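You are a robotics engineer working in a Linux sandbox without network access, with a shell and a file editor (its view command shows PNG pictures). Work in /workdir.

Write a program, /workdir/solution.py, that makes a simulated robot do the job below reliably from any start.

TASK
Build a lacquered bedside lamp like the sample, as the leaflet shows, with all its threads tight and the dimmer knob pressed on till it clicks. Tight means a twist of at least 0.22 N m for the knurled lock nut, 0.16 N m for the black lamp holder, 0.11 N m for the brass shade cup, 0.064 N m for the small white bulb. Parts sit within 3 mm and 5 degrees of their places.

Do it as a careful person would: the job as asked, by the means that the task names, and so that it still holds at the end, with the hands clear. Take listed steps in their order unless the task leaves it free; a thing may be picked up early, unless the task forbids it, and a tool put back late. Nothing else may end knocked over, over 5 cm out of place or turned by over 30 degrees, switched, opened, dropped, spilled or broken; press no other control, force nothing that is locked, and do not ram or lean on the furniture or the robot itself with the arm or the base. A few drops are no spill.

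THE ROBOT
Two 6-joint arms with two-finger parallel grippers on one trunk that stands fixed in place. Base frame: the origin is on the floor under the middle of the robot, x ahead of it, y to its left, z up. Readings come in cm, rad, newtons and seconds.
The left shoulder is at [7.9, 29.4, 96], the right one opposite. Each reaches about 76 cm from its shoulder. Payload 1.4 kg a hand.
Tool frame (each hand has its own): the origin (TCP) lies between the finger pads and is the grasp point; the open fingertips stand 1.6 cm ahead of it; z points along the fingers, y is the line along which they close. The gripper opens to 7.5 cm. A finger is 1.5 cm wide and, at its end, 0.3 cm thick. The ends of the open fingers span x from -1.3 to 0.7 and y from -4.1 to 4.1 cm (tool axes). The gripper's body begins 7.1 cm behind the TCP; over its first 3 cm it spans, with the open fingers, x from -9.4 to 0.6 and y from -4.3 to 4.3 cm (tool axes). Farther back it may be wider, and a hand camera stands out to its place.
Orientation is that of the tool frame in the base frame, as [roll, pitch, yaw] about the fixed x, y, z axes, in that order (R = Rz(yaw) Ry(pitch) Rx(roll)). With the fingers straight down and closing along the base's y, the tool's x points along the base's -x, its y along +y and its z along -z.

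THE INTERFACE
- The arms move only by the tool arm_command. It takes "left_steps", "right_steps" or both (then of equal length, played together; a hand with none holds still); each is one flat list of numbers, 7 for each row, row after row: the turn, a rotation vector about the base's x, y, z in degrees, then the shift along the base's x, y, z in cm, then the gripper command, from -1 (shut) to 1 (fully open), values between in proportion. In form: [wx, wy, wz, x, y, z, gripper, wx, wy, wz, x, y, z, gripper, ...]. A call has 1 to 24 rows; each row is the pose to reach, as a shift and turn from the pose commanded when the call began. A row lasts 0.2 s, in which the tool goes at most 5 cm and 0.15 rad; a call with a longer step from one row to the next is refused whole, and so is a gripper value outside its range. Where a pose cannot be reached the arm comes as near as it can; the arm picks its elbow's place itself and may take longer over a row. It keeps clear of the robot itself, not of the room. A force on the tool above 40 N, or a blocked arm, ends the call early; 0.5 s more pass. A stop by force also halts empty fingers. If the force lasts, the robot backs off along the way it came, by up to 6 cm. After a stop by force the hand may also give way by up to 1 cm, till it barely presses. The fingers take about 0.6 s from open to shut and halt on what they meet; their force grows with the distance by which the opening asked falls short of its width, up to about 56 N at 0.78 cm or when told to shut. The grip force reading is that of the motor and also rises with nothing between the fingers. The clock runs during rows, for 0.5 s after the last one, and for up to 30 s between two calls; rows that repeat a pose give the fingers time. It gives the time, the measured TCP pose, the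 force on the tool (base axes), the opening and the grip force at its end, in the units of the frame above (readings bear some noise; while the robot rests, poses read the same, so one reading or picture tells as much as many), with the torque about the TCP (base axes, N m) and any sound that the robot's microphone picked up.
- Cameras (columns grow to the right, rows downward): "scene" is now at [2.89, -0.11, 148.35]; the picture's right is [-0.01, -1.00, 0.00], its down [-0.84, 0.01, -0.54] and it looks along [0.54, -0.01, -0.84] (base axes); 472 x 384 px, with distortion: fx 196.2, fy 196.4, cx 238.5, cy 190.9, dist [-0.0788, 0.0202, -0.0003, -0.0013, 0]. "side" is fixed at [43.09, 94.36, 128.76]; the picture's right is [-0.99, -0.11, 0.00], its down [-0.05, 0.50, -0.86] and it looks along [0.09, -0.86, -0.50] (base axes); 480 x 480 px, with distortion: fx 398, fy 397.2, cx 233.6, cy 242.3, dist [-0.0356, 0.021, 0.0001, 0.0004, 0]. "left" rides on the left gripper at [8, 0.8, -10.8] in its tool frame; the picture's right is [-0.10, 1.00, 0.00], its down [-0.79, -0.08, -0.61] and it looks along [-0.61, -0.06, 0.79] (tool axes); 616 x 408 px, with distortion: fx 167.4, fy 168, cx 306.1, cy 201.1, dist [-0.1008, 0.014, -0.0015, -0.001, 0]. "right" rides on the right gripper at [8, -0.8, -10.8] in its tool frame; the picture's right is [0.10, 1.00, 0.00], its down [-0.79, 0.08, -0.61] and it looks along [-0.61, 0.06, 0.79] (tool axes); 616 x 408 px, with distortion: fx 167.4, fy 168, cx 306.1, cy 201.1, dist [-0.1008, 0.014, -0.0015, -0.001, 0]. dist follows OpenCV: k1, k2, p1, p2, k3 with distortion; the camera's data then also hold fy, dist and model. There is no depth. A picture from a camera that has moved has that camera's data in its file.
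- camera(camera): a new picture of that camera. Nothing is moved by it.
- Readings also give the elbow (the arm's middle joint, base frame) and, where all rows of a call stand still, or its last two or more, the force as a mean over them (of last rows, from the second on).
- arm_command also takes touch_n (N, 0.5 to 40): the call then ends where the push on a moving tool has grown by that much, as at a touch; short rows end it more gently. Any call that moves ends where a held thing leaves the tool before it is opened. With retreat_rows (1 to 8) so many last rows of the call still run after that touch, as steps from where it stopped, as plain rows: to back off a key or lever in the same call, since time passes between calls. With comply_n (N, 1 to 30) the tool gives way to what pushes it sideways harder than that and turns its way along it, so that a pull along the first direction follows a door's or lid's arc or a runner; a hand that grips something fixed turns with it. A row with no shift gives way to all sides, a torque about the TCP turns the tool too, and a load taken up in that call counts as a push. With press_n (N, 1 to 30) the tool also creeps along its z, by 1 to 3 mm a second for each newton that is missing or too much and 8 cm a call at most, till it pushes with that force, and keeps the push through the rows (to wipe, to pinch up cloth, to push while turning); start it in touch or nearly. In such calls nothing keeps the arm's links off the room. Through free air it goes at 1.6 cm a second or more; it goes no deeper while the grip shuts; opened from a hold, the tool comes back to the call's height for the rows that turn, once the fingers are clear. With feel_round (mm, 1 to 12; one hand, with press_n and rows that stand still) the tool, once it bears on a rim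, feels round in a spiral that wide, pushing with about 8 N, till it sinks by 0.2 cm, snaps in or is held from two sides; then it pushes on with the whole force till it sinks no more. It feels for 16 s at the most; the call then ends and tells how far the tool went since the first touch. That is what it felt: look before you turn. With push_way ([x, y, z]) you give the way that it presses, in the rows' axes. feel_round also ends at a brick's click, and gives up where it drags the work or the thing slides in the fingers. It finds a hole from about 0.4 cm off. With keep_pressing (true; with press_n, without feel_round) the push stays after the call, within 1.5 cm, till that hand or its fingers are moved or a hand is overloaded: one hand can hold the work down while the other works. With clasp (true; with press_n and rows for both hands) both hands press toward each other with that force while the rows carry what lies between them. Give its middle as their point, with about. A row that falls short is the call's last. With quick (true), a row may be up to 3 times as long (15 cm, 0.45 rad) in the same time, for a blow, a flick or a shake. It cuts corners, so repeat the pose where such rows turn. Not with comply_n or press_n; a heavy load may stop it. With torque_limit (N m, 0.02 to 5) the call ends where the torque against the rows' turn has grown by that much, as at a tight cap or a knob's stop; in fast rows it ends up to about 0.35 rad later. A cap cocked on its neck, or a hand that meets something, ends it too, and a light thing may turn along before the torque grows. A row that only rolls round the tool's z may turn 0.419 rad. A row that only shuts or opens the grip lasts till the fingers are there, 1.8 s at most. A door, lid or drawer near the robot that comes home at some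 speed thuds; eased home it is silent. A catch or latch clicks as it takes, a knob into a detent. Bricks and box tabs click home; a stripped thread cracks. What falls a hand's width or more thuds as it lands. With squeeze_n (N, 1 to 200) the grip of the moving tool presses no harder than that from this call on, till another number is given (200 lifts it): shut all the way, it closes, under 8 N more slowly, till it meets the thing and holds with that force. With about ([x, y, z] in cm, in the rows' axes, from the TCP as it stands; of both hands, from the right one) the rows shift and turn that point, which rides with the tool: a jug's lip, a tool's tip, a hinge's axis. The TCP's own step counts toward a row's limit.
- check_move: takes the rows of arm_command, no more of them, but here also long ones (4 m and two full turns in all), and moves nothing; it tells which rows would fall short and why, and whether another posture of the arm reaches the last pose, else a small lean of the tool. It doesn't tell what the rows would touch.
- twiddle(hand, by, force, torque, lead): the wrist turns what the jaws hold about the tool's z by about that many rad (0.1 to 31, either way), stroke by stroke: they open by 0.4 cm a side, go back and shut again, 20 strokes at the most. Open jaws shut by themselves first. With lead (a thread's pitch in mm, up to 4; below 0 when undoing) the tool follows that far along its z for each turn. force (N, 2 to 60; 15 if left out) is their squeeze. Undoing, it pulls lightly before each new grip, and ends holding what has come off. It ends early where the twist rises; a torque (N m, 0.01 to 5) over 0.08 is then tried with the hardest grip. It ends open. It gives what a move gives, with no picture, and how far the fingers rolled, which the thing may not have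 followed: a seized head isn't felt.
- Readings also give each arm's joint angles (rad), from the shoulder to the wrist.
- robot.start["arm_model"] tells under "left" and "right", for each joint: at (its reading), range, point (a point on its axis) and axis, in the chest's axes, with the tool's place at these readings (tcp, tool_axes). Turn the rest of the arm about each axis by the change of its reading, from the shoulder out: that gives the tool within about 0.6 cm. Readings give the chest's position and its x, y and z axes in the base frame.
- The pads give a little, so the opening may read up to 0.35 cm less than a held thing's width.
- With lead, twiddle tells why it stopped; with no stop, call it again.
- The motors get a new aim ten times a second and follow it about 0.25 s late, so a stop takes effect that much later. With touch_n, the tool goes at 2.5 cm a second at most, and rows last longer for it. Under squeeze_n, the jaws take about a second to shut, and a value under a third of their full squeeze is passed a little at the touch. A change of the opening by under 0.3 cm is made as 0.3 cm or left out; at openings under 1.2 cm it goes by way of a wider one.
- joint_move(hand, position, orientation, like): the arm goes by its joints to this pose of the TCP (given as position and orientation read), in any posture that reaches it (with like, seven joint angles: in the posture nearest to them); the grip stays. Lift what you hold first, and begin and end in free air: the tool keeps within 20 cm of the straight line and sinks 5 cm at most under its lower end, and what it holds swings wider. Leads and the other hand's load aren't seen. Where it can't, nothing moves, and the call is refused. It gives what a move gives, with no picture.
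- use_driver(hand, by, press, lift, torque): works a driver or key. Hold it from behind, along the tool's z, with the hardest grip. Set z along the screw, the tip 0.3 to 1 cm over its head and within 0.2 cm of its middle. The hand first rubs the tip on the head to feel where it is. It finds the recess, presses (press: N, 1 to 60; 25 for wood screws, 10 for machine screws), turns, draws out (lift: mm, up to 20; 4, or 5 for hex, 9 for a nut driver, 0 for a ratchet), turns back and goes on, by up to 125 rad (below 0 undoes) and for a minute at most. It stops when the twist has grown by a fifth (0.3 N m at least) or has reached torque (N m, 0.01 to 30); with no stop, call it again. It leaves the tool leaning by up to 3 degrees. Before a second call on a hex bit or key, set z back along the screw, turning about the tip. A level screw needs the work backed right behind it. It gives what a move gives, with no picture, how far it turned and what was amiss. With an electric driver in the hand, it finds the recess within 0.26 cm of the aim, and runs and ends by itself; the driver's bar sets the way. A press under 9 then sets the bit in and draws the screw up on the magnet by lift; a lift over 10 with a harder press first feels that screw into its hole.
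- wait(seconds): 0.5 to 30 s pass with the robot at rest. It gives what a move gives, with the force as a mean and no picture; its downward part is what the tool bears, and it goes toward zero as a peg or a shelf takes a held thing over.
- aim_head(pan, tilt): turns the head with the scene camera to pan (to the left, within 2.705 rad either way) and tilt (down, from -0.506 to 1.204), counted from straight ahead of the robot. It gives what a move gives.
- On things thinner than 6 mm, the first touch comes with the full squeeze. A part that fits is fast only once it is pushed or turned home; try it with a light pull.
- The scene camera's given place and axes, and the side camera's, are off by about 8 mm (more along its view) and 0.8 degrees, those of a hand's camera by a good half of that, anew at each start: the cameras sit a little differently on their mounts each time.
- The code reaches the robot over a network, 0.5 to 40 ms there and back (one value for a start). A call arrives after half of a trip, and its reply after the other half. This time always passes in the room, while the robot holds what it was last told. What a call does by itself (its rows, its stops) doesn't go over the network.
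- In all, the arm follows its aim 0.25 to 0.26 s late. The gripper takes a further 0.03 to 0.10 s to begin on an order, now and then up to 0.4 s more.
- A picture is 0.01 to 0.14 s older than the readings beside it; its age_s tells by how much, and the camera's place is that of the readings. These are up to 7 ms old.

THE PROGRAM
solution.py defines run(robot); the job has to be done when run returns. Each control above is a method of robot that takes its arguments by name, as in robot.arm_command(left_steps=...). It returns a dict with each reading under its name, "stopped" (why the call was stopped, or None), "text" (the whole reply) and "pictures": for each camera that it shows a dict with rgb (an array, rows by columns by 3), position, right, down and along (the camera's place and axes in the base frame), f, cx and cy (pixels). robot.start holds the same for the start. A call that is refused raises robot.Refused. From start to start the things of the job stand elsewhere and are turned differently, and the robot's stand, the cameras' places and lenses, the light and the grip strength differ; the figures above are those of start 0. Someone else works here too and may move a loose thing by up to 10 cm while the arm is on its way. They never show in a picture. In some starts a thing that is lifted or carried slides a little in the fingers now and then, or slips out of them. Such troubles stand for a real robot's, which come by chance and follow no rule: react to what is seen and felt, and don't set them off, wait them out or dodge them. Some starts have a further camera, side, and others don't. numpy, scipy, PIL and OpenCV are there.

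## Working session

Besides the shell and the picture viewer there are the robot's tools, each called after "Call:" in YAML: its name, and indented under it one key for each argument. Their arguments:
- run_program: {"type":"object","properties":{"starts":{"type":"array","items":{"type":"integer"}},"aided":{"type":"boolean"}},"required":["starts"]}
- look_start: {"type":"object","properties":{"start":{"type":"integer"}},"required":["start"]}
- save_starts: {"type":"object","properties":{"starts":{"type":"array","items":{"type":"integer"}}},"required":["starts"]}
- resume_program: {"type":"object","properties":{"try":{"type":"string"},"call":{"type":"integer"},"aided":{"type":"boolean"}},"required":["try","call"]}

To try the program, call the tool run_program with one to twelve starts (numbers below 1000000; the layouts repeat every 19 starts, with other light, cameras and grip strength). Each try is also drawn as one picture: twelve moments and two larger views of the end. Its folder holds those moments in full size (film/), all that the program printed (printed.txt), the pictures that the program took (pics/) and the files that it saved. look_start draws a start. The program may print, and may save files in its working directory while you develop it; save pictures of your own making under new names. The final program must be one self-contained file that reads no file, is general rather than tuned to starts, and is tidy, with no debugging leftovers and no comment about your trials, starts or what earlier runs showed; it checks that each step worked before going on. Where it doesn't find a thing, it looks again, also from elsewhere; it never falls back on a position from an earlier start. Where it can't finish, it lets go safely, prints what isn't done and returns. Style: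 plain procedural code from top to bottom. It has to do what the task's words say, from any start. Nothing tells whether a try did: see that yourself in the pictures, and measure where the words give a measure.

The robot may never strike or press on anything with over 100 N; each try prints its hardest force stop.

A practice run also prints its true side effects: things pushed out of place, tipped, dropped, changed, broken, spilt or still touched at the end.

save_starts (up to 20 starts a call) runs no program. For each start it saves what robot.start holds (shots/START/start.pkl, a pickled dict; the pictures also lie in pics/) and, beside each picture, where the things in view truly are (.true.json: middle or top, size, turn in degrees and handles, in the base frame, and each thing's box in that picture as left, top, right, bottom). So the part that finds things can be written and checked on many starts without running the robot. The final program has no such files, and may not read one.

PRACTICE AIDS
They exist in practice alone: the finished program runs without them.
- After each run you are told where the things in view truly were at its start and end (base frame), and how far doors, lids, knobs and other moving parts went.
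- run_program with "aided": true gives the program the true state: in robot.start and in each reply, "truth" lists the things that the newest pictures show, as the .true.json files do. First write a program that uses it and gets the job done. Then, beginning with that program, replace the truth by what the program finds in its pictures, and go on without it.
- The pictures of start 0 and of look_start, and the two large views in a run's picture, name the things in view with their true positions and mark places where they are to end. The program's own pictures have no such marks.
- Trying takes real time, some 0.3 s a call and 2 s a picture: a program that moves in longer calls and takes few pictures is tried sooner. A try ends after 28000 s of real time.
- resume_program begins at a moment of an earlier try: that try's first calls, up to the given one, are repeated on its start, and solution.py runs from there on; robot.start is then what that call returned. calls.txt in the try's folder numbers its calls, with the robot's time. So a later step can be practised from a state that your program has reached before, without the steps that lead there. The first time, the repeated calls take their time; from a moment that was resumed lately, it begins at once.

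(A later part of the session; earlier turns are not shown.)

View /workdir/v/m.png

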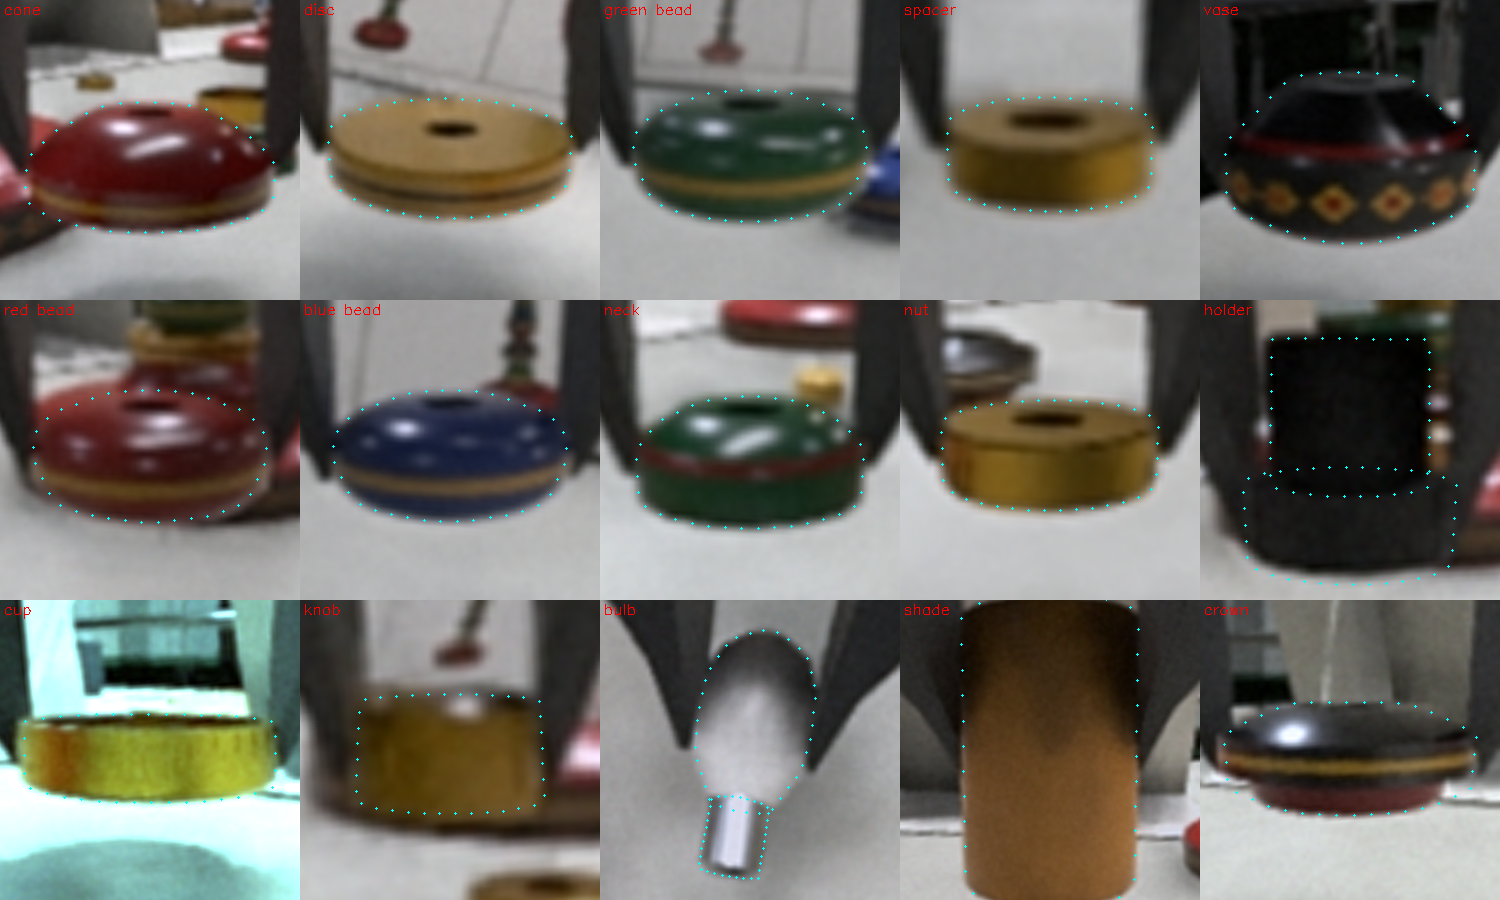

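```bash
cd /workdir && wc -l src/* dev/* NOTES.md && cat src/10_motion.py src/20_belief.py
```

```text
     102 src/10_motion.py
     197 src/20_belief.py
     447 src/30_vision.py
     288 src/40_moves.py
     587 src/50_job.py
     100 dev/ba.py
  120136 dev/ba004.pkl
      76 dev/base.py
       9 dev/build.py
      54 dev/camlib.py
      23 dev/closeups.py
      10 dev/crop.py
      75 dev/dbg.py
      58 dev/errm.py
      16 dev/grip.py
      26 dev/kin.py
      22 dev/lags.py
      10 dev/m1.py
      75 dev/m2.py
      22 dev/m3.py
      18 dev/mont.py
      65 dev/off.py
  118217 dev/p004.pkl
      33 dev/pnp0.py
       3 dev/show.sh
    1780 dev/st0.pkl
    1793 dev/st1.pkl
    1823 dev/st10.pkl
    1732 dev/st11.pkl
    1751 dev/st12.pkl
    1793 dev/st2.pkl
    1818 dev/st3.pkl
    1840 dev/st4.pkl
    1781 dev/st5.pkl
    1756 dev/st6.pkl
    1678 dev/st7.pkl
    1782 dev/st8.pkl
    1763 dev/st9.pkl
      22 dev/t_plan.py
      12 dev/t_survey.py
      25 NOTES.md
  263818 total
import contextlib

import cv2
import numpy as np
from scipy.optimize import linear_sum_assignment
from scipy.spatial.transform import Rotation

# ---------------------------------------------------------------- geometry

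UP = np.array([0.0, 0.0, 1.0])


def turn(vector):
    return cv2.Rodrigues(np.asarray(vector, float))[0]


def turn_of(matrix):
    return Rotation.from_matrix(matrix).as_rotvec()


def frame(position=(0, 0, 0), rotation=np.eye(3)):
    result = np.eye(4)
    result[:3, :3], result[:3, 3] = rotation, position
    return result


def turn_about(point, vector):
    rotation = turn(vector)
    return frame(point - rotation @ point, rotation)


def apply(pose, points):
    return np.asarray(points) @ pose[:3, :3].T + pose[:3, 3]


def hand_pose(position, tilt, heading):
    """Tool frame with level jaws whose fingers lean from straight down toward the heading."""
    rotation = Rotation.from_euler("ZY", [heading, -tilt], degrees=True).as_matrix()
    return frame(position, rotation @ np.diag([-1.0, 1.0, -1.0]))


# ---------------------------------------------------------------- arm model

HANDS = ("left", "right")
JOINTS = [0, 1, 3, 4, 5, 6]
FRICTION = np.array([0.006, 0.017, 0.016, 0.020, 0.012, 0.012])
GEAR_PLAY = 0.002
ARM = {}
STATE = {}
BELIEF = {}


def chain(hand, q, stand=np.eye(4)):
    """Tool frame, joint axes and points on them for the joint angles q."""
    arm = ARM[hand]
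    pose = stand @ arm["chest"]
    axes, points = np.zeros((6, 3)), np.zeros((6, 3))
    for k in range(6):
        axes[k], points[k] = pose[:3, :3] @ arm["axis"][k], apply(pose, arm["point"][k])
        pose = pose @ turn_about(arm["point"][k], arm["axis"][k] * (q[k] - arm["at"][k]))
    return pose @ arm["tool"], axes, points


def solve(hand, goal, q, stand=np.eye(4), offset=0.0, margin=0.0):
    """Joint angles near q that put the tool at the goal frame, or None."""
    low, high = ARM[hand]["range"].T
    for _ in range(25):
        tool, axes, points = chain(hand, q + offset, stand)
        error = np.r_[goal[:3, 3] - tool[:3, 3], 20 * turn_of(goal[:3, :3] @ tool[:3, :3].T)]
        if np.linalg.norm(error) < 0.002:
            return q
        jacobian = np.c_[np.cross(axes, tool[:3, 3] - points), 20 * axes].T
        step = np.linalg.solve(jacobian.T @ jacobian + 0.2 * np.eye(6), jacobian.T @ error)
        q = np.clip(q + step / max(1, np.abs(step).max() / 0.5), low + margin, high - margin)
    return None


def read(reply):
    """Takes over the readings of a reply."""
    STATE["reply"] = reply
    for hand, arm in ARM.items():
        rotation = Rotation.from_euler("xyz", reply[hand + "_orientation"]).as_matrix()
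        coarse = np.array(reply[hand + "_joint angles"])[JOINTS]
        fine = solve(hand, frame(reply[hand + "_position"], rotation), coarse)
        motor = coarse if fine is None else fine
        arm["way"] = np.clip(arm["way"] + (motor - arm["motor"]) / GEAR_PLAY, -1, 1)
        arm["motor"], arm["width"] = motor, reply[hand + "_width"]


def set_up_arms(robot):
    STATE["robot"] = robot
    start = robot.start
    for hand in HANDS:
        model = start["arm_model"][hand]
        at, axis = np.array(model["at"])[JOINTS], np.array(model["axis"])[JOINTS]
        ARM[hand] = dict(
            at=at, axis=axis / np.linalg.norm(axis, axis=1, keepdims=True),
            point=np.array(model["point"])[JOINTS], range=np.array(model["range"])[JOINTS],
            chest=frame(start["chest position"], np.array(start["chest axes"]).T),
            tool=frame(model["tcp"], Rotation.from_matrix(np.array(model["tool_axes"]).T).as_matrix()),
            motor=at, command=at, way=np.zeros(6), grip=1.0, wobble=None, friction=np.array([FRICTION, FRICTION]))
    read(start)


# ---------------------------------------------------------------- what is known of the robot and the things

def value(name):
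    return BELIEF["mean"][BELIEF["names"] == name]


def drop_unknown(name):
    keep = BELIEF["names"] != name
    BELIEF.update(names=BELIEF["names"][keep], mean=BELIEF["mean"][keep], cov=BELIEF["cov"][np.ix_(keep, keep)])


def add_unknown(name, sigma, mean=0.0):
    """Adds six numbers that the pictures are to tell, or starts them afresh."""
    drop_unknown(name)
    cov = np.pad(BELIEF["cov"], (0, 6))
    cov[-6:, -6:] = np.diag((np.asarray(sigma, float) + 1e-4) ** 2)
    BELIEF.update(names=np.r_[BELIEF["names"], [name] * 6], mean=np.r_[BELIEF["mean"], np.zeros(6) + mean], cov=cov)


def loosen(name, sigma):
    """Allows for a change of about sigma in an unknown since it was last seen."""
    chosen = BELIEF["names"] == name
    BELIEF["cov"][chosen, chosen] += np.square(sigma)


def reset_belief():
    STATE.update(postures=0, calibrated=False, busy=None, clutter=[])
    BELIEF.update(names=np.array([], str), mean=np.zeros(0), cov=np.zeros((0, 0)))
    add_unknown("scene mount", [0.8, 0.8, 1.2, 0.015, 0.015, 0.015])
    for hand in HANDS:
        add_unknown(hand + " offset", [0.02, 0.02, 0.02, 0.04, 0.04, 0.04])
        add_unknown(hand + " play", [0.001] * 6, [-0.002, -0.0005, 0, -0.001, -0.0015, -0.001])
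        add_unknown(hand + " sag", [0, 0.001, 0.001, 0.004, 0.004, 0.004], [0, 0.001, 0.001, 0.004, 0.005, 0.005])
        add_unknown(hand + " stand", [0.8, 0.8, 1.0, 0.012, 0.012, 0.005])
        add_unknown(hand + " mount", [0.5, 0.5, 0.5, 0.01, 0.01, 0.01])


def nudged(pose, name):
    """The pose, shifted and turned about its own origin by the unknown of that name."""
    six = value(name)
    return frame(pose[:3, 3] + six[:3], turn(six[3:]) @ pose[:3, :3])


def twists(name, point, axes=np.eye(3)):
    """How space moves for a small change of each unknown, if the named one shifts and turns it at the point."""
    result = np.zeros((6, len(BELIEF["mean"])))
    result[:, BELIEF["names"] == name] = np.block([[axes, np.cross(point, axes.T).T], [0 * axes, axes]])
    return result


def stand_of(hand):
    shoulder = frame(apply(ARM[hand]["chest"], ARM[hand]["point"][0]))
    return nudged(shoulder, hand + " stand") @ np.linalg.inv(shoulder)


def error_terms(hand, q, way):
    """The weights with which the unknowns of an arm add to its joint readings."""
    tool, axes, points = chain(hand, q)
    load = np.zeros(6)
    for mass, place, joints in ((1.4, points[1:3].mean(0), 2), (1.0, points[2:4].mean(0), 3),
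                                (0.9, points[4], 4), (0.8, apply(tool, [0, 0, -9]), 6)):
        load[:joints] -= 0.098 * mass * (np.cross(place - points, UP) * axes).sum(1)[:joints]
    return {hand + " offset": np.ones(6), hand + " play": way, hand + " sag": load}


def joint_error(terms):
    return sum(value(name) * weight for name, weight in terms.items())


def posture(hand):
    """All that tells where an arm is now. Each new posture has a small error of its own, its wobble."""
    arm = ARM[hand]
    if arm["wobble"] is None or np.abs(arm["motor"] - arm["wobble at"]).max() > 0.1:
        STATE["postures"] += 1
        arm["wobble"], arm["wobble at"] = f"wobble {STATE['postures']}", arm["motor"]
        add_unknown(arm["wobble"], [0.001, 0.0007, 0.0007, 0.0012, 0.0015, 0.0012])
    terms = {**error_terms(hand, arm["motor"], arm["way"]), arm["wobble"]: np.ones(6)}
    return dict(motor=arm["motor"], width=arm["width"], terms=terms)


def forget_wobbles():
    for name in set(BELIEF["names"]) - {arm["wobble"] for arm in ARM.values()}:
        if name.startswith("wobble"):
            drop_unknown(name)


def true_tool(hand, state):
    """The true tool frame in that posture, and how the unknowns move it."""
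    tool, axes, points = chain(hand, state["motor"] + joint_error(state["terms"]), stand_of(hand))
    motion = twists(hand + " stand", points[0])
    for name, weight in state["terms"].items():
        motion[:, BELIEF["names"] == name] = np.c_[np.cross(points, axes), axes].T * weight
    return tool, motion


def tool_now(hand):
    return true_tool(hand, posture(hand))[0]


def reach(hand, goal, seed, margin=0.04):
    """The motor angles near the seed that truly put the tool at the goal frame, or None."""
    for _ in range(2):
        if seed is not None:
            seed = solve(hand, goal, seed, stand_of(hand), joint_error(error_terms(hand, seed, 0)), margin)
    return seed


# ---------------------------------------------------------------- the parts

TABLE = 74.0
# Colour and outline of each kind of thing: convex pieces, each as (radius, height) pairs about the thing's axis.
KINDS = {
    "cone": ("red", [[(2.93, 0), (2.88, 0.7), (2.33, 1.24), (1.39, 1.79)]]),
    "disc": ("yellow", [[(2.39, 0), (2.41, 0.8)]]),
    "spacer": ("yellow", [[(1.29, 0), (1.28, 0.72)]]),
    "vase": ("black", [[(1.64, 0), (2.76, 0.67), (2.76, 1.77), (1.36, 3.16)]]),
    "neck": ("green", [[(1.85, 0), (1.86, 0.72), (1.57, 1.07), (0.99, 1.37)]]),
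    "nut": ("yellow", [[(1.5, 0), (1.5, 0.8)]]),
    "holder": ("black", [[(1.55, 0), (1.6, 1.15)], [(1.2, 1.15), (1.16, 3.3)]]),
    "cup": ("yellow", [[(2.84, 0), (2.82, 1.32)]]),
    "bulb": ("white", [[(0.7, 1.5), (1.2, 2.5), (1.33, 3.4), (1.3, 4.4), (1.0, 5.2), (0.5, 5.6)], [(0.65, 0), (0.65, 1.5)]]),
    "shade": ("yellow", [[(2.51, 0), (2.56, 7.7)]]),
    "knob": ("yellow", [[(1.03, 0), (0.98, 1.05)]]),
    "pin": ("grey", [[(0.3, 0), (0.3, 0.65)]]),
    "crown": ("black", [[(2.2, 0), (2.77, 0.3), (2.85, 1.42), (2.35, 1.71), (1.42, 2.08)]]),
    "base": ("red", [[(6.68, 0), (6.76, 1.67), (6.09, 2.28), (4.5, 2.51)], [(0.5, 2.6), (0.5, 19.5)]]),
    "sample": ("red", [[(6.68, 0), (6.76, 1.67), (6.09, 2.28), (4.5, 2.51)], [(2.9, 2.6), (2.9, 31.0)]]),
}
KINDS.update({colour + " bead": (colour, [[(1.29, 0), (1.82, 0.21), (2.06, 0.82), (2.04, 1.17), (1.81, 1.45), (1.01, 1.77)]])
              for colour in ("red", "green", "blue")})
STACK = ["cone", "disc", "green bead", "spacer", "vase", "spacer", "red bead", "disc", "blue bead", "neck"]
ALL_KINDS = STACK + ["nut", "holder", "cup", "bulb", "shade", "knob", "crown", "base", "sample"]
THINGS = []
CIRCLE = np.array([[np.cos(a), np.sin(a), 0] for a in np.linspace(0, 2 * np.pi, 48, endpoint=False)])
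# One finger with the jaws shut, and the gripper's body, wrist and camera, as corners in the tool frame.
FINGER = np.array([[0.7, 0, 1.6], [0.7, 0.3, 1.6], [-0.5, 0, 1.6], [-0.5, 0.3, 1.6],
                   [0.7, 0, -5], [0.7, 2.4, -5], [-5.5, 0, -4], [-5.5, 2.4, -4]])


def clouds(kind):
    return [np.vstack([CIRCLE * radius + UP * height for radius, height in piece]) for piece in KINDS[kind][1]]


def fingers(width):
    return [(FINGER + [0, width / 2, 0]) * [1, side, 1] for side in (1, -1)]


def lying_bulb(middle, heading):
    """The frame of the bulb as it lies on the table with the middle of its glass there and its cap toward the heading."""
    return frame([*middle[:2], TABLE + 1.3], turn(heading * UP) @ turn([0, -np.pi / 2, 0])) @ frame([0, 0, -3.6])


def put(thing, pose, sigma, on="table"):
    """Starts the estimate of a thing's pose afresh: on the table, on the lamp's base or in a hand, in the frame of that."""
    thing.update(anchor=pose, on=on)
    add_unknown(thing["name"], sigma)


def lose(thing):
    thing.update(anchor=None, on="table")
    drop_unknown(thing["name"])


def pose_of(thing):
    return nudged(thing["anchor"], thing["name"])


def first(kind):
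    return next(thing for thing in THINGS if thing["kind"] == kind)


def placed_things():
    return [thing for thing in THINGS if thing["anchor"] is not None]


def radius_of(kind):
    return max(radius for piece in KINDS[kind][1] for radius, _ in piece)


def height_of(kind):
    return max(height for piece in KINDS[kind][1] for _, height in piece)


def points_of(thing, pose):
    return apply(pose, np.vstack(clouds(thing["kind"])))


def room_pose(thing, tools=None):
    """A thing's frame in the room, now or with the tools as given, and how the unknowns move it."""
    if thing["on"] in HANDS:
        carrier, motion = tools[thing["on"]] if tools else true_tool(thing["on"], posture(thing["on"]))
    else:
        carrier, motion = room_pose(first("base")) if thing["on"] == "base" else (np.eye(4), 0)
    pose = carrier @ pose_of(thing)
    return pose, motion + twists(thing["name"], pose[:3, 3], carrier[:3, :3])
```

```bash
cd /workdir && cat src/30_vision.py
```

```text
# ---------------------------------------------------------------- pictures

GRID = np.stack(np.meshgrid(np.arange(15, 85, 0.25), np.arange(-65, 70, 0.25), [TABLE], indexing="ij"), -1)[:, :, 0]
HUES = {"red": (335, 378), "yellow": (18, 70), "green": (95, 185), "blue": (195, 270)}


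def camera_frame(data):
    return frame(data["position"], Rotation.from_matrix(np.array([data["right"], data["down"], data["along"]]).T).as_matrix())


def place_camera(picture):
    """Sets the picture's camera frame and tool frames from the present belief."""
    name = picture["camera"]
    picture["tools"] = {hand: true_tool(hand, picture[hand]) for hand in HANDS}
    carrier, motion = picture["tools"].get(name, (np.eye(4), 0))
    picture["pose"] = carrier @ nudged(picture["mount"], name + " mount")
    picture["motion"] = motion + twists(name + " mount", picture["pose"][:3, 3], carrier[:3, :3])


def project(picture, points):
    """Pixel places of points; far outside the picture for those beside or behind the camera."""
    local = (points - picture["pose"][:3, 3]) @ picture["pose"][:3, :3]
    ahead = local[..., 2] > 0.25 * np.linalg.norm(local, axis=-1)
    x, y = (np.where(ahead, local[..., k] / np.maximum(local[..., 2], 1e-6), 4.0) for k in (0, 1))
    k1, k2, p1, p2, k3 = picture["dist"]
    r2 = x * x + y * y
    gain = 1 + r2 * (k1 + r2 * (k2 + r2 * k3))
    return np.stack([picture["f"] * (x * gain + 2 * p1 * x * y + p2 * (r2 + 2 * x * x)) + picture["cx"],
                     picture["fy"] * (y * gain + 2 * p2 * x * y + p1 * (r2 + 2 * y * y)) + picture["cy"]], -1)


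def sample(image, pixels):
    pixels = np.atleast_3d(pixels.T).T.astype(np.float32) if pixels.ndim == 2 else pixels.astype(np.float32)
    return cv2.remap(image, pixels[..., 0], pixels[..., 1], cv2.INTER_LINEAR)


def free_view(picture):
    """Mask of the pixels that the robot itself does not cover."""
    mask = np.zeros(picture["rgb"].shape[:2], np.uint8)
    mask[3:-3, 3:-3] = 1
    for hand in HANDS:
        state, own = picture[hand], hand == picture["camera"]
        tool = picture["tools"][hand][0]
        pieces = [apply(tool, piece) for piece in fingers(state["width"]) + BODY[:2 if own else 3]]
        if not own:
            pieces += links(chain(hand, state["motor"])[2])
        for k, piece in enumerate(pieces):
            pixels = project(picture, piece)
            pixels = pixels[np.abs(pixels).max(1) < 1500]
            if len(pixels):
                hull = cv2.convexHull(pixels.round().astype(np.int32))
                cv2.fillConvexPoly(mask, hull, 0)
                cv2.polylines(mask, [hull], True, 0, 2 + own if k < 4 and STATE["calibrated"] else 17)
    return mask


def box(low, high):
    return np.array([[x, y, z] for x in (low[0], high[0]) for y in (low[1], high[1]) for z in (low[2], high[2])], float)


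BODY = [box((-9.4, -4.6, -10.1), (0.8, 4.6, -5.0)), box((-7.6, -3.2, -19), (-1.2, 3.2, -10)), box((7.6, -2, -13.3), (10.2, 2, -10.7))]


def links(points):
    """The upper arm, the forearm and the wrist as convex pieces."""
    joint = box((-3.6,) * 3, (3.6,) * 3)
    return [np.vstack([points[k] + joint, points[k + 1] + joint]) for k in range(1, 5)]


def develop(data, camera):
    """Makes a picture ready for use, with its colours as shares of the table's colour."""
    picture = dict(data, camera=camera, mount=camera_frame(data), **{hand: posture(hand) for hand in HANDS})
    if camera in HANDS:
        picture["mount"] = np.linalg.inv(chain(camera, ARM[camera]["motor"])[0]) @ picture["mount"]
    place_camera(picture)
    picture["free"] = free_view(picture)
    colours = picture["rgb"].astype(np.float32)
    pixels = project(picture, GRID[70:200:4, 90:450:4])
    seen = sample(colours, pixels)[sample(picture["free"], pixels) > 0]
    if len(seen) > 100:
        ARM.get(camera, STATE)["white"] = np.median(seen[seen.min(1) >= np.percentile(seen.min(1), 30)], axis=0) + 1
    picture["colours"] = colours / ARM.get(camera, STATE)["white"]
    return picture


def colour_masks(colours):
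    """Which of the colours, given as shares of the table's, are those of the parts and of the bare table."""
    hue, strength, light = cv2.split(cv2.cvtColor(colours, cv2.COLOR_RGB2HSV))
    coloured = (strength > 0.3) & (strength * light > 0.07)
    masks = {name: coloured & ((hue - low) % 360 < high - low) for name, (low, high) in HUES.items()}
    masks["black"] = (light < 0.45) & (strength * light < 0.12)
    masks["table"] = (light > 0.6) & (strength < 0.16)
    return masks


def top_view(pictures, height):
    """The table as seen from above at that height over it: the pictures' median, past the robot and the known things."""
    grid, layers = GRID + height * UP, []
    for picture in pictures:
        free = picture["free"].copy()
        for _, pixels, _ in known_outlines(picture):
            cv2.fillConvexPoly(free, pixels.round().astype(np.int32), 0)
        pixels, sight = project(picture, grid), picture["pose"][:3, 3] - grid
        valid = (sample(free, pixels) > 0) & (sight[..., 2] > 0.42 * np.linalg.norm(sight, axis=-1))
        colours = sample(picture["colours"], pixels)
        bare = cv2.erode((colour_masks(colours)["table"] & valid).astype(np.float32), np.ones((5, 5)))[..., None]
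        colours *= (cv2.blur(bare, (41, 41))[..., None] + 0.001) / (cv2.blur(colours * bare, (41, 41)) + 0.001)
        layers.append(np.where(valid[..., None], colours, np.inf))
    layers = np.sort(layers, axis=0)
    count = np.isfinite(layers).sum(0, keepdims=True)
    median = sum(np.take_along_axis(layers, np.maximum(count - k, 0) // 2, 0)[0] for k in (0, 1)) / 2
    return np.where(count[0] > 0, median, 1).astype(np.float32), count[0, ..., 0] > 0


def find_spots(pictures, height=0.9):
    """Patches of one colour that stand free on the table: their colour, middle and radius."""
    colours, valid = top_view(pictures, height)
    masks = colour_masks(colours)
    masks["white"] = masks["table"] & (cv2.GaussianBlur(colours.min(2), (0, 0), 1.0) > 1.06)
    masks["any"] = ~masks["table"]
    spots = []
    for colour in ("red", "yellow", "green", "blue", "black", "white", "any"):
        mask = cv2.morphologyEx(masks[colour].astype(np.uint8), cv2.MORPH_CLOSE, np.ones((3, 3)))
        for contour in cv2.findContours(mask, cv2.RETR_LIST, cv2.CHAIN_APPROX_SIMPLE)[0]:
            hull = cv2.convexHull(contour)
            moments = cv2.moments(hull)
            radius = 0.25 * np.sqrt(moments["m00"] / np.pi)
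            if not 0.6 < radius < 9 or cv2.arcLength(hull, True) * 0.25 > 9.5 * radius or cv2.contourArea(contour, True) > 0:
                continue
            middle = np.array([moments["m10"], moments["m01"]]) / moments["m00"]
            rays = hull[:, 0] - middle
            ring = middle + rays * (1 + 4 / np.linalg.norm(rays, axis=1, keepdims=True))
            if sample(masks["table"].astype(np.uint8), ring).mean() > 0.5:
                spots.append(dict(colour=colour, radius=radius, whole=sample(valid.astype(np.uint8), ring).mean() > 0.85,
                                  point=GRID[0, 0] + [0.25 * middle[1], 0.25 * middle[0], height]))
    return spots


# ---------------------------------------------------------------- fitting the belief to the pictures

def improve(prior, jacobian, residual):
    """One Gauss-Newton step of the belief, from a prior given as mean and inverse covariance."""
    mean, information = prior
    BELIEF["cov"] = np.linalg.inv(information + jacobian.T @ jacobian)
    BELIEF["mean"] = BELIEF["mean"] + BELIEF["cov"] @ (information @ (mean - BELIEF["mean"]) - jacobian.T @ residual)


def align(pictures):
    """Brings the hand cameras' pictures into rough agreement with the first picture by their patches of colour."""
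    prior = BELIEF["mean"].copy(), np.linalg.inv(BELIEF["cov"])
    spots = [[spot for spot in find_spots([picture]) if spot["whole"] and spot["colour"] not in ("white", "any")]
             for picture in pictures]
    sights = [np.array([np.linalg.solve(picture["pose"], np.r_[spot["point"], 1])[:3] for spot in found]).reshape(-1, 3)
              for picture, found in zip(pictures, spots)]
    for scale in (4, 3, 2, 1.5, 1, 0.7, 0.5, 0.5):
        seen = []
        for picture, sight in zip(pictures, sights):
            place_camera(picture)
            rays = sight @ picture["pose"][:3, :3].T
            rays /= rays[:, 2:]
            points = picture["pose"][:3, 3] + rays * (TABLE + 0.9 - picture["pose"][2, 3])
            shifts = picture["motion"][:3] - np.cross(points[:, None], picture["motion"][3:].T).transpose(0, 2, 1)
            seen.append((points[:, :2], (shifts - rays[..., None] * shifts[:, 2:])[:, :2]))
        rows, residuals = [], []
        for found, (points, shifts) in zip(spots[1:], seen[1:]):
            for spot, point, shift in zip(found, points, shifts):
                alike = np.array([other["colour"] == spot["colour"] and 0.6 < spot["radius"] / other["radius"] < 1.7
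                                  for other in spots[0]])
                gaps = np.linalg.norm(point - seen[0][0], axis=1) + 100 * ~alike
                k = gaps.argmin()
                weight = 2 / (1 + (gaps[k] / scale) ** 2)
                rows.append(weight * (shift - seen[0][1][k]))
                residuals.append(weight * (point - seen[0][0][k]))
        improve(prior, np.vstack(rows), np.concatenate(residuals))
    for picture in pictures:
        place_camera(picture)


def outline(picture, cloud):
    """Points along the outline of a convex piece, with their pixel places and outward normals; None if out of view."""
    pixels = project(picture, cloud)
    if np.abs(pixels).max() > 1500:
        return None
    corners = cv2.convexHull(pixels.astype(np.float32), returnPoints=False)[:, 0]
    corners = np.r_[corners, corners[0]]
    sides = np.diff(pixels[corners], axis=0)
    run = np.r_[0, np.cumsum(np.linalg.norm(sides, axis=1))]
    stops = (np.arange(36) + 0.5) / 36 * run[-1]
    side = np.searchsorted(run, stops) - 1
    share = ((stops - run[side]) / np.diff(run)[side])[:, None]
    points = cloud[corners[side]] * (1 - share) + cloud[corners[side + 1]] * share
    normals = sides[side][:, ::-1] * [1, -1] / np.diff(run)[side, None]
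    return points, project(picture, points), normals


def find_edges(picture, pixels, normals, reach):
    """How far along each normal the nearest strong edge lies, and its contrast."""
    steps = np.arange(-reach - 1.5, reach + 1.51, 0.25)
    places = (pixels[:, None] + normals[:, None] * steps[:, None]).astype(np.float32)
    colours = cv2.remap(picture["colours"], places[..., 0], places[..., 1], cv2.INTER_CUBIC)
    contrast, outside, steps = np.linalg.norm(colours[:, 6:] - colours[:, :-6], axis=2), colours[:, 6:], steps[3:-3]
    greyness = np.clip(1.6 - 2.5 * np.ptp(outside, axis=2) / (outside.max(2) + 0.05), 0.15, 1)
    best = (contrast * greyness * np.exp(-0.5 * (steps / reach) ** 2))[:, 3:-3].argmax(1) + 3
    row = np.arange(len(pixels))
    for _ in range(3):
        best = np.clip(best - 1 + contrast[row[:, None], best[:, None] + [-1, 0, 1]].argmax(1), 2, len(steps) - 3)
    before, peak, after = (contrast[row, best + k] for k in (-2, 0, 2))
    return steps[best] + np.clip(0.25 * (before - after) / np.minimum(before - 2 * peak + after, -1e-6), -0.5, 0.5), peak


def covered(pixels, lines, margin):
    """Which pixel places lie inside any of the outlines, or within the margin of one."""
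    inside = np.zeros(len(pixels), bool)
    for _, places, normals in lines:
        inside |= (pixels @ normals.T - (places * normals).sum(1)).max(1) < margin
    return inside


def measure(picture, line, usable, reach):
    """Compares an outline with the picture: the gaps in pixels, their contrast, and how a twist of the thing moves them."""
    points, pixels, normals = (part[usable] for part in line)
    gaps, contrast = find_edges(picture, pixels, normals, reach)
    slopes = ((project(picture, points[:, None] + 0.01 * np.eye(3)) - pixels[:, None]) * normals[:, None]).sum(2) / 0.01
    return -gaps, contrast, np.c_[slopes, np.cross(points, slopes)]


def outlines(picture, kind, pose):
    return [outline(picture, apply(pose, cloud)) for cloud in clouds(kind)]


def compare(picture, kind, lines, others, reach):
    """Measures what can be seen of a thing's outline past the robot and the other things."""
    results = []
    for line in lines if kind in ("holder", "bulb") else lines[:1]:
        if line is not None:
            usable = sample(picture["free"], line[1])[0] > 0
            usable &= ~covered(line[1], others, 2.0) & ~covered(line[1], [o for o in lines if o and o is not line], 1.0)
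            if usable.sum() > 5:
                results.append(measure(picture, line, usable, reach))
    return [np.concatenate(part) for part in zip(*results)]


def trust(gaps, contrast, reach):
    return np.clip(contrast / 0.2 - 0.2, 0, 1) / (1 + (gaps / (0.3 * reach)) ** 2)


def adjust(pictures, reaches=(3, 2, 1.5), prior=None):
    """Fits the belief to the outlines of the things in the pictures."""
    prior = prior or (BELIEF["mean"].copy(), np.linalg.inv(BELIEF["cov"]))
    things = placed_things()
    for reach in reaches:
        rows, residuals = [np.zeros((0, len(prior[0])))], [np.zeros(0)]
        for picture in pictures:
            place_camera(picture)
            poses = [room_pose(thing, picture["tools"]) for thing in things]
            lines = [outlines(picture, thing["kind"], pose) for thing, (pose, _) in zip(things, poses)]
            picture["match"] = {}
            for thing, (_, motion), own in zip(things, poses, lines):
                others = [line for group in lines if group is not own for line in group if line]
                result = compare(picture, thing["kind"], own, others, reach)
                if not result or (thing["kind"], thing["on"]) == ("bulb", "table"):
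                    continue
                gaps, contrast, slopes = result
                weights = trust(gaps, contrast, reach)
                picture["match"][thing["name"]] = weights.mean(), len(gaps)
                picture.setdefault("gaps", {})[thing["name"]] = gaps, contrast  #D
                if weights.mean() > 0.3 * (reach < 2.5):
                    block = np.c_[slopes @ (motion - picture["motion"]), gaps]
                    block -= 0.6 * weights @ block / (weights.sum() + 1)
                    block *= np.sqrt(weights)[:, None] / (0.3 if thing["kind"] == "base" else 0.7)
                    rows.append(block[:, :-1])
                    residuals.append(block[:, -1])
        improve(prior, np.vstack(rows), np.concatenate(residuals))
    for picture in pictures:
        place_camera(picture)


def colour_share(pictures, colour, points):
    """The share of these points that show the colour, wherever the pictures show them. Glare counts half."""
    shares = []
    for picture in pictures:
        pixels = project(picture, points)
        colours = sample(picture["colours"], pixels)
        masks = colour_masks(colours)
        share = np.maximum(masks.get(colour, masks["table"]), 0.5 * (colours.min(2) > 1))
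        shares += list(share[sample(picture["free"], pixels) > 0])
    return np.mean(shares) if shares else 0.0


def try_kind(pictures, kind, point):
    """Fits a kind of thing to the pictures near a point; gives how well it fits, and its frame."""
    pose = frame([*point[:2], TABLE])
    for reach in (5, 3, 2, 1.5):
        results = [compare(picture, kind, outlines(picture, kind, pose), picture["known"], reach) for picture in pictures]
        if not any(results):
            return 0.0, pose
        gaps, contrast, slopes = (np.concatenate(part) for part in zip(*filter(None, results)))
        weights, slopes = trust(gaps, contrast, reach), slopes[:, :2]
        if weights.mean() < 0.12:
            return 0.0, pose
        pose[:2, 3] -= np.linalg.solve(slopes.T @ (slopes * weights[:, None]) + np.eye(2), slopes.T @ (weights * gaps))
    cloud = clouds(kind)[0]
    inner = apply(pose, cloud.mean(0) + 0.75 * (cloud - cloud.mean(0))[::5])
    score = weights.sum() / (len(weights) + 15) * min(1, 0.2 + 1.5 * colour_share(pictures, KINDS[kind][0], inner))
    if kind in ("base", "sample"):
        shaded = colour_share(pictures, "yellow", apply(pose, np.linspace(21 * UP, 27 * UP, 10))) > 0.35
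        score *= shaded == (kind == "sample")
    return score, pose


def find_bulb(pictures, near=None):
    """The frame of the lying bulb, or None. It is bluer than the table and its shadow, and its cap is darker than its glass."""
    colours, valid = top_view(pictures, 1.3)
    light = colours.mean(2).clip(0.5, 1.3)
    blue = ((colours[..., 2] - colours[..., :2].mean(2)) / light).clip(-0.02, 0.07)
    odd = (np.ptp(colours, axis=2) > 0.2).astype(np.float32) + 0.3 * ~valid
    if near is not None:
        odd += np.linalg.norm(GRID[..., :2] - near[:2], axis=2) > 7
    offsets, best = np.moveaxis(np.mgrid[-20:21, -20:21] * 0.25, 0, -1), (0.0, None)
    for heading in np.radians(np.arange(0, 360, 4)):
        along, across = offsets @ [np.cos(heading), np.sin(heading)], offsets @ [-np.sin(heading), np.cos(heading)]
        size = np.hypot(along / 2.0, across / 1.25)
        glass, cap = np.clip(5 - 5 * size, 0, 1), np.clip(2.8 - 4 * np.maximum(abs(along - 2.85), abs(across)), 0, 1)
        ring = ((size > 1.15) & (size < 1.9) | (np.hypot(along - 2.85, across) < 1.8)) & (np.hypot(along - 2.7, across) > 1.1) & (size > 1.15)
        glass, cap, ring = (part / part.sum() for part in (glass, cap, ring))
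        score = sum(np.tanh(cv2.filter2D(image, -1, kernel) / scale) for image, kernel, scale in (
            (blue, glass - ring, 0.06), (blue, cap - ring, 0.08), (light, glass - ring, 0.4), (light, glass - cap, 0.5)))
        score -= 2 * cv2.filter2D(odd, -1, glass + ring)
        cell = np.unravel_index(score.argmax(), score.shape)
        if score[cell] > best[0]:
            weights = np.exp(30 * (score - score[cell]))
            best = score[cell], lying_bulb((GRID * weights[..., None]).sum((0, 1)) / weights.sum(), heading)
    STATE["bulb score"] = best[0]  #D
    return best[1] if best[0] > 0.9 else None


def find_pin(pictures):
    """The frame of the knob's pin on the lamp's base, or None. Unlike a glare spot it stands out at one place in all pictures."""
    best = 0.0, None
    for angle in np.radians(np.arange(135, 225, 1.0)):
        pose, scores = frame([4.6 * np.cos(angle), 4.6 * np.sin(angle), 2.5]), []
        for picture in pictures:
            line, = outlines(picture, "pin", room_pose(first("base"))[0] @ pose)
            if line is not None and sample(picture["free"], line[1]).all():
                middle = line[1].mean(0)
                inside, outside = (sample(picture["colours"], middle + size * (line[1] - middle))[0] for size in (0.55, 1.5))
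                ground = np.median(outside, axis=0)
                scores.append(np.linalg.norm(inside - ground, axis=1).mean() - np.linalg.norm(outside - ground, axis=1).mean())
        score = np.sqrt(np.maximum(scores, 0)).sum() / (len(scores) + 1)
        best = max(best, (score, pose), key=lambda each: each[0])
    log("  pin", best[0], best[1] is not None and best[1][:3, 3])  #D
    return best[1] if best[0] > 0.15 else None


def known_outlines(picture):
    return [line for thing in placed_things() for line in outlines(picture, thing["kind"], room_pose(thing, picture["tools"])[0]) if line]


def search(pictures, wanted):
    """Looks in the pictures for the wanted upright things, and places those that it finds."""
    kinds, fits, sites = sorted({thing["kind"] for thing in wanted}), [], []
    spots = [spot for spot in find_spots(pictures)
             if all(np.linalg.norm(spot["point"][:2] - other[:2]) > 1 for other in STATE["clutter"])]
    for picture in pictures:
        picture["known"] = known_outlines(picture)
    for kind in kinds:
        for spot in find_spots(pictures, 3.9) if kind == "shade" else spots:
            views = [p for p in pictures if p["pose"][2, 3] - TABLE > 0.35 * np.linalg.norm(p["pose"][:3, 3] - spot["point"])]
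            glaring = spot["colour"] == "white" and kind in ("disc", "spacer", "nut", "cup")
            if (spot["colour"] in (KINDS[kind][0], "any") or glaring) and 0.5 < spot["radius"] / radius_of(kind) < 2:
                fits.append((*try_kind(views, kind, spot["point"]), kind))
    for score, pose, kind in sorted(fits, key=lambda fit: -fit[0]):
        gaps = [np.linalg.norm(site["place"] - pose[:3, 3]) for site in sites]
        near = [(gap, site) for gap, site in zip(gaps, sites) if gap < site["radius"] + 0.7 * radius_of(kind)]
        if not near:
            sites.append({"place": pose[:3, 3], "radius": radius_of(kind), kind: (score, pose)})
        elif near[0][0] < 1.5:
            near[0][1].setdefault(kind, (score, pose))
    STATE["sites"] = sites if len(wanted) > 10 else STATE.get("sites")  #D
    scores = np.array([[site.get(thing["kind"], [0])[0] for site in sites] for thing in wanted]).reshape(len(wanted), -1)
    for row, column in zip(*linear_sum_assignment(scores, maximize=True)):
        if scores[row, column] > 0.25:
            put(wanted[row], sites[column][wanted[row]["kind"]][1], [0.5, 0.5, 0, 0, 0, 0])


def missing_things():
    return [thing for thing in THINGS if thing["anchor"] is None and thing["kind"] != "bulb"]


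def fit_of(pictures, thing):
    """How well a thing's outline fitted the pictures when the belief was last adjusted to them."""
    matches = np.array([picture["match"].get(thing["name"], (0, 0)) for picture in pictures])
    return matches[:, 0] @ matches[:, 1] / (matches[:, 1].sum() + 5)


def shows_colour(pictures, thing):
    cloud = clouds(thing["kind"])[0]
    inner = apply(room_pose(thing)[0], cloud.mean(0) + 0.75 * (cloud - cloud.mean(0))[::5])
    return colour_share(pictures, KINDS[thing["kind"]][0], inner)


def first_sight(pictures):
    """Finds all things, and with them the errors of the arms and cameras."""
    THINGS[:] = [dict(name=f"{kind} {k}", kind=kind, anchor=None, on="table") for k, kind in enumerate(ALL_KINDS)]
    start = dict(BELIEF)
    align(pictures)
    for _ in range(2):
        for thing in THINGS:
            lose(thing)
        for _ in range(2):
            if missing_things():
                search(pictures, missing_things())
        size = len(start["mean"])
        mean, cov = BELIEF["mean"].copy(), BELIEF["cov"].copy()
        mean[:size], cov[:size, :size] = start["mean"], start["cov"]
        adjust(pictures, (4, 3, 2, 1.5), (mean, np.linalg.inv(cov)))
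    place_bulb(pictures)
    spots = [spot for spot in find_spots(pictures) if spot["colour"] != "white"]
    STATE["clutter"] = [[*spot["point"][:2], spot["radius"], TABLE + 2.3, TABLE] for spot in spots]
    STATE["calibrated"] = True


def place_bulb(pictures):
    bulb = first("bulb")
    if bulb["on"] == "table":
        lose(bulb)
        pose = find_bulb(pictures)
        if pose is not None:
            put(bulb, pose, [0] * 6)


def second_sight(pictures):
    """Finds out which things on the table are no longer where they were, and where they are now."""
    loose = [thing for thing in placed_things() if thing["on"] == "table" and thing["kind"] != "bulb"]
    for thing in loose:
        loosen(thing["name"], [0.1, 0.1, 0, 0, 0, 0])
    adjust(pictures)
    for thing in loose:
        if fit_of(pictures, thing) < 0.3:
            log("  gone", thing["name"], fit_of(pictures, thing))  #D
            lose(thing)
    if missing_things():
        search(pictures, missing_things())
        adjust(pictures)
    place_bulb(pictures)
```

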